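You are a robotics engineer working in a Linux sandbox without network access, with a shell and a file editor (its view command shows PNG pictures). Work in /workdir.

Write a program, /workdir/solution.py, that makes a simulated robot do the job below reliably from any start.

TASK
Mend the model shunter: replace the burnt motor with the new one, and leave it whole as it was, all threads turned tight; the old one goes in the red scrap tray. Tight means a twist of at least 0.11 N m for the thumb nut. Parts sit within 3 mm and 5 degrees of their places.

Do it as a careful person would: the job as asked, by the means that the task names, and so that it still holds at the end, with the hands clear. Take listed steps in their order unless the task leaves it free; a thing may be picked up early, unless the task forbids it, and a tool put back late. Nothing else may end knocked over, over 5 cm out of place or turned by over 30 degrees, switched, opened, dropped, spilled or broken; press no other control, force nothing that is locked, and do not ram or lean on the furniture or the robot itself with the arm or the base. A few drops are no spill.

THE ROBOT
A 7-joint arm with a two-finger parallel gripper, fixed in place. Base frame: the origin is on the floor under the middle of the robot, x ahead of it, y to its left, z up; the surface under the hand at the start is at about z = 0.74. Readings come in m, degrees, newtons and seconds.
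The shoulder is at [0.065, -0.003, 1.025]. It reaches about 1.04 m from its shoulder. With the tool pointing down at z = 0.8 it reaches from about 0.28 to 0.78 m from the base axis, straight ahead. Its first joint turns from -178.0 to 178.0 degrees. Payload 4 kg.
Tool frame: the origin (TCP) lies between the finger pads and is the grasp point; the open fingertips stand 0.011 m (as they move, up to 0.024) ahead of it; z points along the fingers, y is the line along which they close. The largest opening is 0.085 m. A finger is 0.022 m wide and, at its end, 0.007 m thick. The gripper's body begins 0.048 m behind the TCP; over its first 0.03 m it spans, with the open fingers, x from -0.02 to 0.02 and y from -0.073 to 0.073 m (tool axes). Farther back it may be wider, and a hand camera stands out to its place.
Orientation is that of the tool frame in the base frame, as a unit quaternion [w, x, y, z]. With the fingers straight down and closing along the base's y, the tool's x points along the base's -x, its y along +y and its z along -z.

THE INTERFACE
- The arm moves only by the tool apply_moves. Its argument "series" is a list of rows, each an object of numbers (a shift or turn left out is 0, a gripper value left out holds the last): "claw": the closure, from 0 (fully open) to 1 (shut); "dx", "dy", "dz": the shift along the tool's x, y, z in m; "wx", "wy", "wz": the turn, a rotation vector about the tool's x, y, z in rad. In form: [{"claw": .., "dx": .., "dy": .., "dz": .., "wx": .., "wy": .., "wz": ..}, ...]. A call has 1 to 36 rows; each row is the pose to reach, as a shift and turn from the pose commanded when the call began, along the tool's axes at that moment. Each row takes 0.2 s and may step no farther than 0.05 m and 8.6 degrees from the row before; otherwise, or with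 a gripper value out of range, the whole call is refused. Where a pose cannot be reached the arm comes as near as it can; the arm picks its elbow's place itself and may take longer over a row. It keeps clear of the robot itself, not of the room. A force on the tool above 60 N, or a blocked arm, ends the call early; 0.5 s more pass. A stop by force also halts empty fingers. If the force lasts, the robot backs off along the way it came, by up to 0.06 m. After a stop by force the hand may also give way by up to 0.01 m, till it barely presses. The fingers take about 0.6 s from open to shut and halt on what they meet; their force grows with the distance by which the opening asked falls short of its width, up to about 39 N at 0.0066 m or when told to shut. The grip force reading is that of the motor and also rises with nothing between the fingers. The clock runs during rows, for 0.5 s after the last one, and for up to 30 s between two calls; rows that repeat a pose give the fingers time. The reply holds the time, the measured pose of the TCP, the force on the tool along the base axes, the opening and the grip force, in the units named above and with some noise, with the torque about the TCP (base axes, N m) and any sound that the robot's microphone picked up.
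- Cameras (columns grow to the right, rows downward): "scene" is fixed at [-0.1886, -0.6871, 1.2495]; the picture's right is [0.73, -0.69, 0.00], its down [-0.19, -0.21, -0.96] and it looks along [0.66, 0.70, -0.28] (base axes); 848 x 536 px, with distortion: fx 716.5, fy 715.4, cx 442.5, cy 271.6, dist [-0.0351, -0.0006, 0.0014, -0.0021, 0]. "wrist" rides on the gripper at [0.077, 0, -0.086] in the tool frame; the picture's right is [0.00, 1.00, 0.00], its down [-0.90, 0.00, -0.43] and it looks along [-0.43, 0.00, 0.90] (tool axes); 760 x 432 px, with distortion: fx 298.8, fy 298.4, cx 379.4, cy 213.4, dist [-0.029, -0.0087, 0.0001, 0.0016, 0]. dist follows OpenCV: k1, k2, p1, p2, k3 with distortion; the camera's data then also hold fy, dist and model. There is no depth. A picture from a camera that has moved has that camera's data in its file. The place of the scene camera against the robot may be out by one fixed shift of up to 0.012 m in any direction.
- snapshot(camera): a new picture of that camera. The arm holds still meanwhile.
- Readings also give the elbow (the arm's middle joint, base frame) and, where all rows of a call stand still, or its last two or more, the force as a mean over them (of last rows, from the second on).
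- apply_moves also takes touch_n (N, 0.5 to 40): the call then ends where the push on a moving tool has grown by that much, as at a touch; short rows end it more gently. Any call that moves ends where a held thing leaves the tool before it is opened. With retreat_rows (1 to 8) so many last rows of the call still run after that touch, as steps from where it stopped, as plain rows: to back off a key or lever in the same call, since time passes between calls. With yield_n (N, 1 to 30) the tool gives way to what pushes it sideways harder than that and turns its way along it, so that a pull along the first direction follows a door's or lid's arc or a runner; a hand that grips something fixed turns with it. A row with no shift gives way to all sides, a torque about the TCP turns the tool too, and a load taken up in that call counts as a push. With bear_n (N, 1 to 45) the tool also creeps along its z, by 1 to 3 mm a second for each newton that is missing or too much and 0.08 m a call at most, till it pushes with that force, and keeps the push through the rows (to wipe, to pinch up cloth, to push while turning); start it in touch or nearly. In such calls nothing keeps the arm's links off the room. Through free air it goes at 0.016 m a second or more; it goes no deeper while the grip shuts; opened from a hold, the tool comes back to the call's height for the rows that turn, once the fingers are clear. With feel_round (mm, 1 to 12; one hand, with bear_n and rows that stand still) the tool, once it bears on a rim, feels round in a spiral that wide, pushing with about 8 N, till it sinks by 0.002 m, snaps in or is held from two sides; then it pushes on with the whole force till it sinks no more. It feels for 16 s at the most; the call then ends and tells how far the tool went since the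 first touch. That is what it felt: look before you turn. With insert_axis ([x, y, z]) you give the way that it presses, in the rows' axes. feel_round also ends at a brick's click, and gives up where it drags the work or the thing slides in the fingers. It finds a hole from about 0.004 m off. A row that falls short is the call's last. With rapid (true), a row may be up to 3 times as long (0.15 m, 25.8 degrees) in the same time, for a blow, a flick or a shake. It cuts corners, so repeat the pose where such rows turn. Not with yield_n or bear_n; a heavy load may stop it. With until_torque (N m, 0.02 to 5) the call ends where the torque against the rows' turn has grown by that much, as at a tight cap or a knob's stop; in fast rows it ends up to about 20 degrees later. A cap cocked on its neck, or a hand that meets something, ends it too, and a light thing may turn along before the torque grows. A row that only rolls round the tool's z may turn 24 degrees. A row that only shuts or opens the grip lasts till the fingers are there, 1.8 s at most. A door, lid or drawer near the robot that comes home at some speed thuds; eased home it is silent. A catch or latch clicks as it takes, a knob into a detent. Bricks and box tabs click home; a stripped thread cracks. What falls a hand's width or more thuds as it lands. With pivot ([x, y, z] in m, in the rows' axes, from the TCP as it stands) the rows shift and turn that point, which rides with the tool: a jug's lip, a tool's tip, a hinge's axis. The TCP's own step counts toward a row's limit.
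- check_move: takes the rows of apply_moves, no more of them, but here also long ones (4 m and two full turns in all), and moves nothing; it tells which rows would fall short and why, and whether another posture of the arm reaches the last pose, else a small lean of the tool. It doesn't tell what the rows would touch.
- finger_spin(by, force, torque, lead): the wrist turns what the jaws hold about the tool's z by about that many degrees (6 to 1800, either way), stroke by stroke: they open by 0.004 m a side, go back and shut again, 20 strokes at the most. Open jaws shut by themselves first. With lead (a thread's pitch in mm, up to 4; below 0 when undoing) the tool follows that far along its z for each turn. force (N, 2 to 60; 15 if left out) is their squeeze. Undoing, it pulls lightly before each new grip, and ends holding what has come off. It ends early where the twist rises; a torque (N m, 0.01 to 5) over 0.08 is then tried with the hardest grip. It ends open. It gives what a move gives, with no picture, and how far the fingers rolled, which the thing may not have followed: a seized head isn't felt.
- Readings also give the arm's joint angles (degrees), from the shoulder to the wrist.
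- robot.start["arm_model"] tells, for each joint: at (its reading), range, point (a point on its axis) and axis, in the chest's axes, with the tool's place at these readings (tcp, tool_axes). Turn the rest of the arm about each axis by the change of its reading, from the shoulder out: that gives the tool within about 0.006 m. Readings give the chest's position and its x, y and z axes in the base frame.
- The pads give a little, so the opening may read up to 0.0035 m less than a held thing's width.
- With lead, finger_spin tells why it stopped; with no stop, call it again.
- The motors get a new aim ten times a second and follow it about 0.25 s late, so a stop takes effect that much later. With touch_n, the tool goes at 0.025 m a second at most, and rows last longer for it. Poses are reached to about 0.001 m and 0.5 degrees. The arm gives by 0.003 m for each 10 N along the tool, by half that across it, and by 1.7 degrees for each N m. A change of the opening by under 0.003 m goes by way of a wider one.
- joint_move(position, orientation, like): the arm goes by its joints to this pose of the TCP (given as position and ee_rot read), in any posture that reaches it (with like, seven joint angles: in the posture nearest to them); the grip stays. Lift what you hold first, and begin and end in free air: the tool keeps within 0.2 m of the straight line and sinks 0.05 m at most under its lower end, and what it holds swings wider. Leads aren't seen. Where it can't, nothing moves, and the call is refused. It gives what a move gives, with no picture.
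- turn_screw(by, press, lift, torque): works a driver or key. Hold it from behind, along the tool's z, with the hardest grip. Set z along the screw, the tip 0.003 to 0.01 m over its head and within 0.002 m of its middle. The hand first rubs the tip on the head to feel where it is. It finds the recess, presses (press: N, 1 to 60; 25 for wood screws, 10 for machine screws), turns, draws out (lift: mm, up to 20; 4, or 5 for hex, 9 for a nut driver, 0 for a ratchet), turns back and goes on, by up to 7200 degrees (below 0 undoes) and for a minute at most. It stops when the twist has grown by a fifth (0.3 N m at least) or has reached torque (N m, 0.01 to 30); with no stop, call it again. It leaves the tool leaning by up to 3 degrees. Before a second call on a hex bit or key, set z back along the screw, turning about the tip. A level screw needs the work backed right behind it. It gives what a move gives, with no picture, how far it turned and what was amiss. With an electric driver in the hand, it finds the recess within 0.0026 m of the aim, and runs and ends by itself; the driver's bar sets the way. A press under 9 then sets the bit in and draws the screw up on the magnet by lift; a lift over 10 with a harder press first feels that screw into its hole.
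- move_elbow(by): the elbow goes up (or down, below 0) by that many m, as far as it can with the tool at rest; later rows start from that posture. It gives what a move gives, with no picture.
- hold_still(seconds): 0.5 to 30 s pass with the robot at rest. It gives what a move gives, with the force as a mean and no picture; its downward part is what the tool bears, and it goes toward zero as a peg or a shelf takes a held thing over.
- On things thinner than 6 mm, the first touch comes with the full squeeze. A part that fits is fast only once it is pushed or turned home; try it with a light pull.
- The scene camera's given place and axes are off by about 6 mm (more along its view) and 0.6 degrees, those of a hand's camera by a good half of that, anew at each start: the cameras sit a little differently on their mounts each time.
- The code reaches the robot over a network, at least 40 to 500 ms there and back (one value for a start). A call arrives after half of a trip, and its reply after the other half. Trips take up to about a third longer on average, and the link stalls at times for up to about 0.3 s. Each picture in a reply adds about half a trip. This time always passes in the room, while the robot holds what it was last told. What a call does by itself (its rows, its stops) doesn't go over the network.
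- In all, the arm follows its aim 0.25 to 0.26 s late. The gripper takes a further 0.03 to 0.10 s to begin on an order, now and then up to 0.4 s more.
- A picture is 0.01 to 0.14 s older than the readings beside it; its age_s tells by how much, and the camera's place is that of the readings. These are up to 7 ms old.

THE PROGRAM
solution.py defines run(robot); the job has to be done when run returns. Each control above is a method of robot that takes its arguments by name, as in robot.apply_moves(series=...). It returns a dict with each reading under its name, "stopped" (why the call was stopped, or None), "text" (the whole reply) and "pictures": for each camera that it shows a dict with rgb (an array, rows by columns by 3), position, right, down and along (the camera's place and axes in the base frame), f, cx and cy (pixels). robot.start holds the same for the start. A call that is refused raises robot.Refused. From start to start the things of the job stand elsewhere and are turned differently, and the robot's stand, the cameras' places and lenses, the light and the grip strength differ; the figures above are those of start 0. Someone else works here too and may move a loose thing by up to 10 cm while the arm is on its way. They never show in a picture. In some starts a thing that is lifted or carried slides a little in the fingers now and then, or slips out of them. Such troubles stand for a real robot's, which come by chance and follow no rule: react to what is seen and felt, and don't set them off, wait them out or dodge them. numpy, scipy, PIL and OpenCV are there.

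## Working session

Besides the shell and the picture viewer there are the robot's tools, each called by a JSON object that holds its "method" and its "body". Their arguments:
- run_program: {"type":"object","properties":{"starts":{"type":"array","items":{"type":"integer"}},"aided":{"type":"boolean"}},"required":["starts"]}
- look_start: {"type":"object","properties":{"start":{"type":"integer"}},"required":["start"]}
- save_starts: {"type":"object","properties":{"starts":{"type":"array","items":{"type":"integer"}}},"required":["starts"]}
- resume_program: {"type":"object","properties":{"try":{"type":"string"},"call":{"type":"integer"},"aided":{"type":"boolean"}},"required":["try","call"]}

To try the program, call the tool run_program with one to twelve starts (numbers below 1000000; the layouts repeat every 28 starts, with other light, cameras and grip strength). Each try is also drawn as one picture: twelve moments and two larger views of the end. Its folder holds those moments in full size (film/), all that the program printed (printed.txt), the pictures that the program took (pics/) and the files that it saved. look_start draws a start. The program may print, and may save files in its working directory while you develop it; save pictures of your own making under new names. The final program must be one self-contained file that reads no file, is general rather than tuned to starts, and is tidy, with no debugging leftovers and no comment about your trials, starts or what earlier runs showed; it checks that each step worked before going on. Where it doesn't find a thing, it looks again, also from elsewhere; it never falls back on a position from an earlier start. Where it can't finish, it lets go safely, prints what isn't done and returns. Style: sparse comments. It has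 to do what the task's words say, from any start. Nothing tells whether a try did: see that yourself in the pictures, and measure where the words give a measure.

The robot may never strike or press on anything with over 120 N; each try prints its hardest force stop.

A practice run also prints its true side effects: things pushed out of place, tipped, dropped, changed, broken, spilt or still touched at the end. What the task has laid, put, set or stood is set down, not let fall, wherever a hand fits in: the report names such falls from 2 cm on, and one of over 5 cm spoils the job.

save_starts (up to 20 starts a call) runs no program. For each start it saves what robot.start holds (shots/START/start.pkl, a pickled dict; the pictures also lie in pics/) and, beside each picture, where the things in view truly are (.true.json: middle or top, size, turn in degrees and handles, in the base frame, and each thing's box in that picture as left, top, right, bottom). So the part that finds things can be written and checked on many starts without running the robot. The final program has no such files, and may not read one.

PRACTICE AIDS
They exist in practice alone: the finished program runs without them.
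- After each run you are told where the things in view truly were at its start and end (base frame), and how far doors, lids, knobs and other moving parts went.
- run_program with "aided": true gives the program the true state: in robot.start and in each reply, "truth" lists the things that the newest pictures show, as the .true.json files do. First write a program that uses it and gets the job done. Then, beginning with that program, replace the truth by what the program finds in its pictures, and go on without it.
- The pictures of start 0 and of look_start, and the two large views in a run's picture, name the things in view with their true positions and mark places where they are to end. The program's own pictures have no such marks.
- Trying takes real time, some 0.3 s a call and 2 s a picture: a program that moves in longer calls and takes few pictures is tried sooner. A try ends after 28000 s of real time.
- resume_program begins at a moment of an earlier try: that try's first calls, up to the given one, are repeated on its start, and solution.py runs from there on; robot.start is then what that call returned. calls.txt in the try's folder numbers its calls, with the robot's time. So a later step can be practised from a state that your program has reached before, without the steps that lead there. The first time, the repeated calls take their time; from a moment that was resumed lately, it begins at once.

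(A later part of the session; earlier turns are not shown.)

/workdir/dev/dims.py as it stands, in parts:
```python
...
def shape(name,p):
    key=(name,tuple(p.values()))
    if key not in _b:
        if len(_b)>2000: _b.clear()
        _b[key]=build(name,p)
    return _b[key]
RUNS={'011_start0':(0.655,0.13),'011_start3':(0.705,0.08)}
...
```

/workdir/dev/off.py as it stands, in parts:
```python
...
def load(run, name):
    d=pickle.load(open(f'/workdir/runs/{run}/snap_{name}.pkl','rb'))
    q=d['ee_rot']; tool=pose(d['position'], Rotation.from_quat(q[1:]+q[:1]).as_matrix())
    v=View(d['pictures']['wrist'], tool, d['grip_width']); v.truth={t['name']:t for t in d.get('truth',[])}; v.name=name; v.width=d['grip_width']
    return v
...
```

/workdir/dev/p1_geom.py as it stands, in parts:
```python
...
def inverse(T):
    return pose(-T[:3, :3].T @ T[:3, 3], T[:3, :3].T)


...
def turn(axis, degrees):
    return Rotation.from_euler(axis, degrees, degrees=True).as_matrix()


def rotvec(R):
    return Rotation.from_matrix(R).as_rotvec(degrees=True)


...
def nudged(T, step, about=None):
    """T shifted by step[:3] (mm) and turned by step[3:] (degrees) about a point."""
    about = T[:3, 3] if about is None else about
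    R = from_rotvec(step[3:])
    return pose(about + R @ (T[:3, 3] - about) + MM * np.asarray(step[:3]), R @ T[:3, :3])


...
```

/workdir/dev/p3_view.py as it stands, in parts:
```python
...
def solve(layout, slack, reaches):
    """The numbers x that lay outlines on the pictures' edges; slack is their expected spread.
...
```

View /workdir/v/a.png

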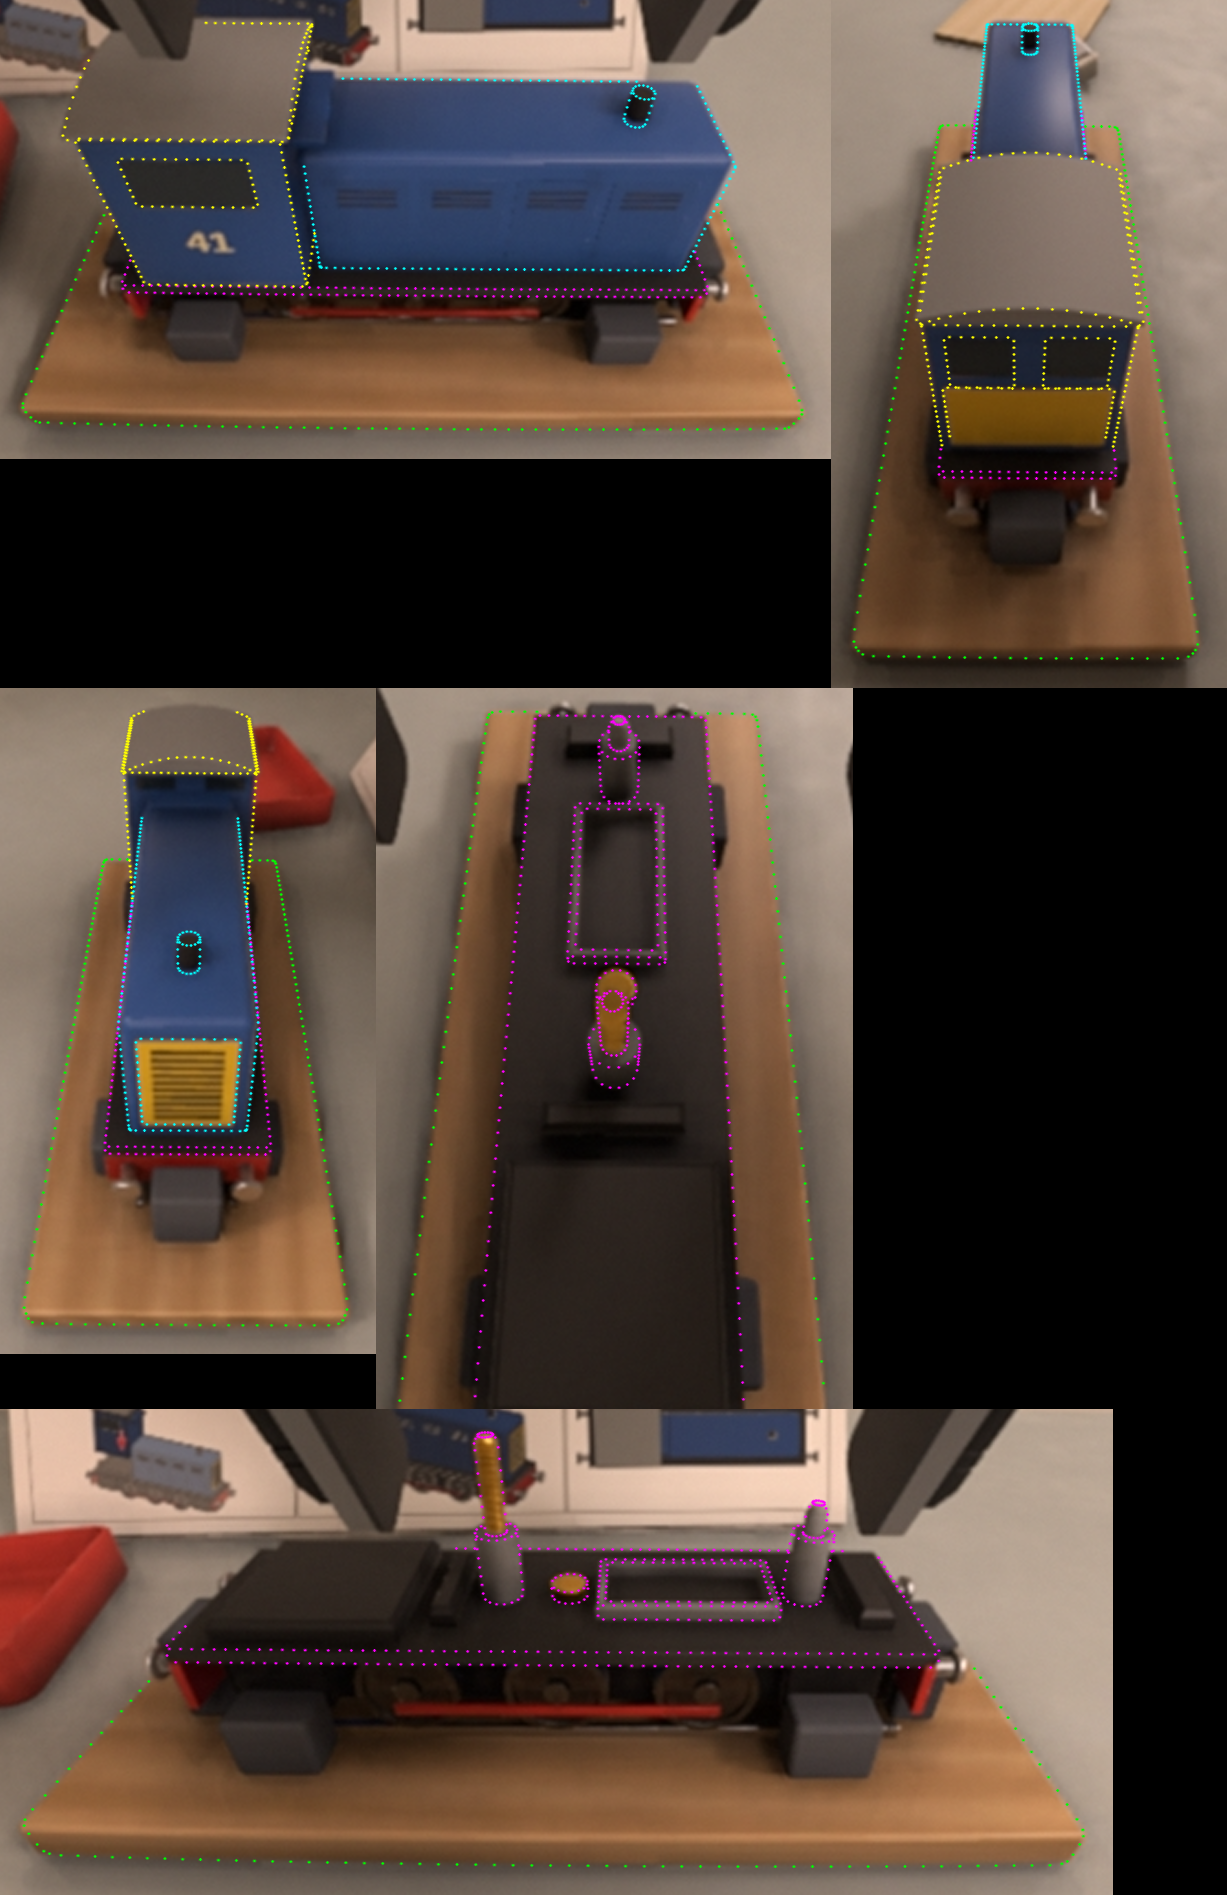

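```bash
cd /workdir/dev; cat > f3.py <<'EOF'
exec(open('dims.py').read())
for run in RUNS:
    A=[];b=[];rv=[]
    for f in sorted(glob.glob(f'/workdir/runs/{run}/snap_*.pkl')):
        v=load(run,f.split('snap_')[1][:-4])
        A.append(np.hstack([v.tool[:3,:3],np.eye(3)[:,:2]])); b.append((v.stated[:3,3]-v.tool[:3,3])/MM); rv.append(rotvec((inverse(v.tool)@v.stated)[:3,:3]@turn('z',-90)))
    x=np.linalg.lstsq(np.vstack(A),np.hstack(b),rcond=None)[0]; r=(np.vstack(A)@x-np.hstack(b)).reshape(-1,3)
    print(run,x,'res',r.std(0),np.abs(r).max(0),np.median(np.abs(r),axis=0),np.mean(rv,0),np.std(rv,0))
st=pickle.load(open('st.pkl','rb'))
for ri,run in enumerate(RUNS):
  for g,pre,n,names in ((2*ri,'c',7,['cradle','chassis','cab','bonnet']),(2*ri+1,'bare',6,['cradle','chassis'])):
    for i in range(n):
        v=load(run,f'{pre}{i}'); 
        def layout(x):
            it=[(shape(n,P),nudged(st['T'][g][0 if n=='cradle' else 1],x)) for n in names]
            return [(v,v.stated@st['M'][ri],s,t,it[:k]+it[k+1:]) for k,(s,t) in enumerate(it)]
        x=solve(layout,[3,3,3,0,0,1],[3,2,2])
        print(run,v.name,v.tool[:3,3]/MM,round(math.degrees(math.atan2(-v.tool[1,0],-v.tool[0,0]))),x[[0,1,2,5]])
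EOF
python3 f3.py
```

```text
011_start0 [ 76.81   0.08 -85.58  -0.75  -0.2 ] res [0.2  0.26 0.26] [0.6  1.25 0.61] [0.12 0.17 0.18] [  0.04 -25.5   -0.01] [0.07 0.06 0.06]
011_start3 [ 76.93   0.1  -85.36   0.07  -0.99] res [0.3  0.31 0.29] [0.88 1.26 0.73] [0.21 0.16 0.19] [ -0.   -25.58   0.15] [0.11 0.11 0.09]
011_start0 c0 [622.5 130.5 951.1] 0 [ 0.17  0.04 -0.35 -0.16]
011_start0 c1 [604.  130.3 920.7] 0 [ 0.03  0.03 -0.11  0.08]
011_start0 c2 [655.3 159.5 950.1] -90 [ 0.    0.04  0.48 -0.01]
011_start0 c3 [655.5 220.2 930. ] -90 [ 0.01  0.19  0.17 -0.04]
011_start0 c4 [645.4 130.7 960.2] 180 [-0.11 -0.2   0.31  0.14]
011_start0 c5 [654.3  69.8 950.5] 90 [ 0.23 -0.06  0.48 -0.01]
011_start0 c6 [656.4  10.1 920.7] 90 [ 0.05 -0.37 -0.36 -0.11]
011_start0 bare0 [654.2 121.5 889. ] -90 [-0.13 -0.05  0.44 -0.02]
011_start0 bare1 [652.7 111.7 862.9] -90 [ 0.02 -0.08  0.2  -0.05]
011_start0 bare2 [634.7 109.3 879.2] 0 [ 0.27 -0.04 -0.16 -0.03]
011_start0 bare3 [605.1 110.2 851.6] 0 [ 0.67  0.16 -0.53  0.08]
011_start0 bare4 [655.  128.6 899.4] 180 [ 0.14 -0.07 -0.05  0.01]
011_start0 bare5 [656.4 100.2 878.3] 90 [-0.14  0.17  0.09  0.08]
011_start3 c0 [674.3  80.7 950.9] 0 [ 0.5  -0.16 -0.32 -0.13]
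011_start3 c1 [653.9  80.6 921.2] 0 [-0.06 -0.07  0.01  0.04]
011_start3 c2 [670.5  91.2 929.6] -30 [-0.09  0.19  0.1  -0.05]
011_start3 c3 [704.6 171.  928.9] -90 [-0.27  0.19  0.43 -0.09]
011_start3 c4 [695.3  80.1 960.3] -180 [-0.   -0.02  0.05  0.01]
011_start3 c5 [704.2  21.1 948.9] 90 [-0.07  0.    0.12 -0.14]
011_start3 c6 [707.4 -38.9 919.8] 90 [ 0.22  0.36 -0.4  -0.05]
011_start3 bare0 [705.9  68.5 890. ] -90 [-0.06 -0.22  0.26 -0.07]
011_start3 bare1 [707.7  59.7 864.6] -90 [ 0.05  0.28  0.21 -0.04]
011_start3 bare2 [684.6  60.2 879. ] 0 [ 0.1  -0.1  -0.13  0.08]
011_start3 bare3 [655.5  61.  852.2] 0 [ 0.21 -0.01 -0.22  0.11]
011_start3 bare4 [705.6  80.6 899.4] -180 [ 0.11  0.04 -0.06 -0.02]
011_start3 bare5 [704.7  50.4 880. ] 90 [-0.18  0.1  -0.27  0.04]
```

```bash
cd /workdir; ls; ls dev; cat dev/p0_head.py dev/p1_geom.py dev/p2_models.py dev/p3_view.py
```

```text
dev
pics
runs
shots
solution.py
start0
v
base.py
dims.json
dims.py
e1.py
e2.py
e3.py
e4.py
e5.py
e6.py
e7.py
f1.py
f2.py
f3.py
mk.sh
off.py
p0_head.py
p1_geom.py
p2_models.py
p3_view.py
st.pkl
tile.py
"""Swaps the burnt motor of the model shunter for the new one."""
import itertools
import math

import cv2
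import numpy as np
from scipy.spatial import ConvexHull
from scipy.spatial.transform import Rotation

MM = 0.001


# ---------------------------------------------------------------- poses

def vec(*xs):
    return np.array(xs, float)


def unit(v):
    return v / (np.linalg.norm(v, axis=-1, keepdims=True) + 1e-12)


def pose(p=(0, 0, 0), R=None):
    T = np.eye(4)
    T[:3, 3] = p
    if R is not None:
        T[:3, :3] = R
    return T


def inverse(T):
    return pose(-T[:3, :3].T @ T[:3, 3], T[:3, :3].T)


def apply(T, points):
    return np.asarray(points) @ T[:3, :3].T + T[:3, 3]


def turn(axis, degrees):
    return Rotation.from_euler(axis, degrees, degrees=True).as_matrix()


def rotvec(R):
    return Rotation.from_matrix(R).as_rotvec(degrees=True)


def from_rotvec(degrees):
    return Rotation.from_rotvec(degrees, degrees=True).as_matrix()


def nudged(T, step, about=None):
    """T shifted by step[:3] (mm) and turned by step[3:] (degrees) about a point."""
    about = T[:3, 3] if about is None else about
    R = from_rotvec(step[3:])
    return pose(about + R @ (T[:3, 3] - about) + MM * np.asarray(step[:3]), R @ T[:3, :3])


def wrap(degrees, period=360.0):
    return (degrees + period / 2) % period - period / 2


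# ---------------------------------------------------------------- shapes (built in mm)

def box(x, y, z, round_by=0.0):
    spans = [(-s, s) if np.isscalar(s) else s for s in (x, y, z)]
    if not round_by:
        return np.array(list(itertools.product(*spans)), float)
    ways = unit(np.array([w for w in itertools.product((0, 1), repeat=3) if any(w)], float))
    points = []
    for ends in itertools.product((0, 1), repeat=3):
        sign = 2.0 * np.array(ends) - 1
        corner = vec(*[s[e] for s, e in zip(spans, ends)])
        points.append(corner + sign * round_by * (ways - 1))
    return np.vstack(points)


def ring(x, y, z, radius, sides=16):
    a = np.arange(sides) * 2 * math.pi / sides
    return np.column_stack([x + radius * np.cos(a), y + radius * np.sin(a), np.full(sides, z)])


def post(x, y, *levels, sides=16):
    """An upright round body, given as (z, radius) levels."""
    return np.vstack([ring(x, y, z, radius, sides) for z, radius in levels])


def panel(axis, at, a, b):
    """The outline of a rectangle on the plane where this axis has this value."""
    a, b = [(-s, s) if np.isscalar(s) else s for s in (a, b)]
    return np.insert(np.array([[a[0], b[0]], [a[1], b[0]], [a[1], b[1]], [a[0], b[1]]], float), axis, at, axis=1)


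def facets(points):
    hull = ConvexHull(points)
    return hull.simplices, hull.neighbors


class Shape:
    """Convex solids and outlines drawn on them, with points sampled along all edges."""

    def __init__(self, solids, marks=(), blind=(), spacing=2.0):
        edges, planes = [], []
        for k, points in enumerate([*solids, *blind]):
            tris, beside = facets(points)
            a, b, c = (points[tris[:, i]] for i in range(3))
            normal = unit(np.cross(b - a, c - a))
            normal *= np.sign(((a - points.mean(0)) * normal).sum(1))[:, None]
            planes.append(np.unique(np.column_stack([normal, (normal * a).sum(1) * MM]).round(6), axis=0))
            for i, j in itertools.product(range(len(tris) if k < len(solids) else 0), range(3)):
                bend = normal[i] @ normal[beside[i, j]]
                if beside[i, j] > i and bend < 0.9995:
                    edges.append((points[tris[i, j - 1]], points[tris[i, j - 2]], normal[i], normal[beside[i, j]], bend < 0.55))
        for outline, normal in marks:
            edges += [(a, b, vec(*normal), vec(*normal), True) for a, b in zip(outline, np.roll(outline, 1, axis=0))]
        samples = []
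        for a, b, n1, n2, sharp in edges:
            length = np.linalg.norm(b - a)
            count = max(1, int(length / spacing + 0.537))
            samples += [[*(a + (b - a) * (i + 0.5) / count) * MM, *(b - a) / count * MM, *n1, *n2, sharp] for i in range(count)]
        samples = np.array(samples).reshape(-1, 13)
        self.points, self.steps, self.n1, self.n2 = (samples[:, i:i + 3] for i in (0, 3, 6, 9))
        self.sharp = samples[:, 12] > 0
        self.planes = np.vstack(planes)
        self.first = np.cumsum([0] + [len(p) for p in planes[:-1]])
        corners = np.vstack([*solids, *blind]) * MM
        self.corners = corners[ConvexHull(corners).vertices]
        self.middle = (corners.min(0) + corners.max(0)) / 2

    def hides(self, T, points, eye):
        """Which of the points this shape, standing at T, hides from the eye."""
        back = inverse(T)
        start, eye = apply(back, points), apply(back, eye)
        way = unit(eye - start)
        room = self.planes[:, 3] - 0.1 * MM - start @ self.planes[:, :3].T
        rate = way @ self.planes[:, :3].T
        reach = room / np.where(np.abs(rate) < 1e-9, 1e-9, rate)
        enter = np.maximum.reduceat(np.where(rate <= -1e-9, reach, 0.5 * MM), self.first, axis=1)
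        leave = np.minimum.reduceat(np.where(rate > -1e-9, reach, 1.0), self.first, axis=1)
        return (np.maximum(enter, 0.5 * MM) < leave).any(1)

    def outline(self, T, eye):
        """The edge samples that stand out as seen from the eye."""
        to_eye = unit(apply(inverse(T), eye) - self.points)
        f1, f2 = (to_eye * self.n1).sum(1), (to_eye * self.n2).sum(1)
        ids = np.flatnonzero(((f1 > 0) != (f2 > 0)) | (self.sharp & (f1 > 0.12) & (f2 > 0.12)))
        return ids[~self.hides(T, apply(T, self.points[ids]), eye)]


def tip_ahead(width):
    """How far the fingertips stand ahead of the TCP at this opening."""
    return math.sqrt(0.0575 ** 2 - (width / 2 - 0.0055) ** 2) - 0.033


def hand_shape(width, cache={}):
    half = round(width / MM) / 2
    if half not in cache:
        tip = tip_ahead(width) / MM
        parts = [box(39, 45, (-110, -58))]
        for side in (-1, 1):
            parts += [box(13, (half - 0.3, half + 15), (tip - 40, tip + 2)) * [1, side, 1],
                      box(21, (half - 0.3, half + 38), (-70, tip - 37)) * [1, side, 1],
                      np.vstack([box(21, (half - 3, half + 20), (tip - 50, tip - 45)), box(21, (4, 30), (-85, -80))]) * [1, side, 1]]
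        cache[half] = Shape([], blind=parts)
    return cache[half]


# ---------------------------------------------------------------- seeing

class View:
    """A picture with its camera's stated pose and what the hand hides of it."""

    def __init__(self, picture, tool=None, width=None):
        self.rgb = picture['rgb'].astype(np.float32)
        axes = np.column_stack([picture[k] for k in ('right', 'down', 'along')])
        self.stated = pose(picture['position'], Rotation.from_matrix(axes).as_matrix())
        self.camera = self.stated
        self.focal = vec(picture['f'], picture.get('fy', picture['f']))
        self.centre = vec(picture['cx'], picture['cy'])
        self.dist = np.array(picture.get('dist', np.zeros(5)), float)
        self.size = vec(*self.rgb.shape[1::-1])
        self.tool = tool
        self.blinds = [] if tool is None else [(hand_shape(width), tool)]

    @property
    def eye(self):
        return self.camera[:3, 3]

    def project(self, points, camera=None):
        local = apply(inverse(self.camera if camera is None else camera), points)
        x, y = np.clip(local[:, :2] / np.maximum(local[:, 2:], 1e-3), -1.6, 1.6).T
        k1, k2, p1, p2, k3 = self.dist
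        r2 = x * x + y * y
        gain = 1 + r2 * (k1 + r2 * (k2 + r2 * k3))
        return np.column_stack([x * gain + 2 * p1 * x * y + p2 * (r2 + 2 * x * x),
                                y * gain + p1 * (r2 + 2 * y * y) + 2 * p2 * x * y]) * self.focal + self.centre

    def onto(self, pixels, z):
        """Where the rays of these pixels meet the level z."""
        flat = (np.reshape(pixels, (-1, 1, 2)) - self.centre) / self.focal
        flat = cv2.undistortPoints(flat, np.eye(3), self.dist).reshape(-1, 2)
        rays = np.column_stack([flat, np.ones(len(flat))]) @ self.camera[:3, :3].T
        return self.eye + rays * ((z - self.eye[2]) / np.minimum(rays[:, 2], -1e-3))[:, None]

    def colours(self, pixels):
        grid = pixels.astype(np.float32).reshape(len(pixels), -1, 2)
        return cv2.remap(self.rgb, grid, None, cv2.INTER_CUBIC, borderMode=cv2.BORDER_REPLICATE).reshape(*pixels.shape[:-1], 3)

    def sees(self, points, blinds=()):
        pixels = self.project(points)
        clear = ((pixels > 3) & (pixels < self.size - 4)).all(1)
        for shape, T in [*self.blinds, *blinds]:
            clear[clear] = ~shape.hides(T, points[clear], self.eye)
        return clear

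    def outline(self, shape, T, blinds=()):
        """Visible edge samples: their numbers, pixels, normals and lengths in the picture."""
        ids = shape.outline(T, self.eye)
        ids = ids[self.sees(apply(T, shape.points[ids]), blinds)]
        pixels = self.project(apply(T, shape.points[ids]))
        along = self.project(apply(T, shape.points[ids] + shape.steps[ids])) - pixels
        return ids, pixels, unit(along)[:, ::-1] * [1, -1], np.linalg.norm(along, axis=1)

    def edges_near(self, pixels, normals, reach):
        """The offset along each normal to the likeliest edge, and its strength from 0 to 1."""
        if not len(pixels):
            return np.zeros(0), np.zeros(0)
        offsets = np.arange(-reach - 1.5, reach + 1.6, 0.5)
        line = pixels[:, None] + offsets[:, None] * normals[:, None]
        side = (normals[:, ::-1] * [1, -1])[:, None]
        strip = (self.colours(line - side) + self.colours(line) + self.colours(line + side)) / 3
        slope = np.linalg.norm(strip[:, 4:] - strip[:, :-4], axis=2)
        level = strip[:, 2:-2].mean(2)
        a, b, c = slope[:, :-2], slope[:, 1:-1], slope[:, 2:]
        offsets = offsets[3:-3]
        strength = b * b / (b * b + (7 + 0.12 * level[:, 1:-1]) ** 2) * ((b >= a) & (b > c))
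        best = (strength * b ** 0.3 * np.exp(-(offsets / reach) ** 2)).argmax(1)
        pick = np.arange(len(best)), best
        shift = 0.25 * (c - a)[pick] / np.maximum((2 * b - a - c)[pick], 1e-3)
        return offsets[best] + np.clip(shift, -0.25, 0.25), strength[pick]

    def support(self, shape, T, blinds=()):
        """The share of the shape's visible outline that lies on edges, and that outline's length."""
        _, pixels, normals, lengths = self.outline(shape, T, blinds)
        offset, strength = self.edges_near(pixels, normals, 2)
        return (lengths * strength * np.exp(-(offset / 1.5) ** 2)).sum() / (lengths.sum() + 1e-6), lengths.sum()


def solve(layout, slack, reaches):
    """The numbers x that lay outlines on the pictures' edges; slack is their expected spread.

    layout(x) lists (view, camera pose, shape, shape pose, other shapes in the way).
    """
    slack = np.asarray(slack, float)
    x = np.zeros(len(slack))
    free = np.flatnonzero(slack > 0)
    for reach in reaches:
        moved = [layout(x + 1e-3 * np.eye(len(x))[k]) for k in free]
        rows = []
        for i, (view, camera, shape, T, blinds) in enumerate(layout(x)):
            view.camera = camera
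            ids, pixels, normals, lengths = view.outline(shape, T, blinds)
            offset, strength = view.edges_near(pixels, normals, reach)
            slopes = [((view.project(apply(m[i][3], m[i][2].points[ids]), m[i][1]) - pixels) * normals).sum(1) / 1e-3 for m in moved]
            rows.append(np.column_stack([offset, strength * np.minimum(lengths / 6, 1), *slopes]))
        rows = np.vstack(rows)
        offset, weight, J = rows[:, 0], rows[:, 1], rows[:, 2:]
        step = np.zeros(len(free))
        for scale in np.geomspace(reach, max(0.6, reach / 4), 6):
            w = weight / (1 + ((offset - J @ step) / scale) ** 2) ** 2
            step = np.linalg.solve(J.T @ (J * w[:, None]) + np.diag(slack[free] ** -2.0),
                                   J.T @ (w * offset) - x[free] * slack[free] ** -2.0)
        x[free] += step
    return x
```

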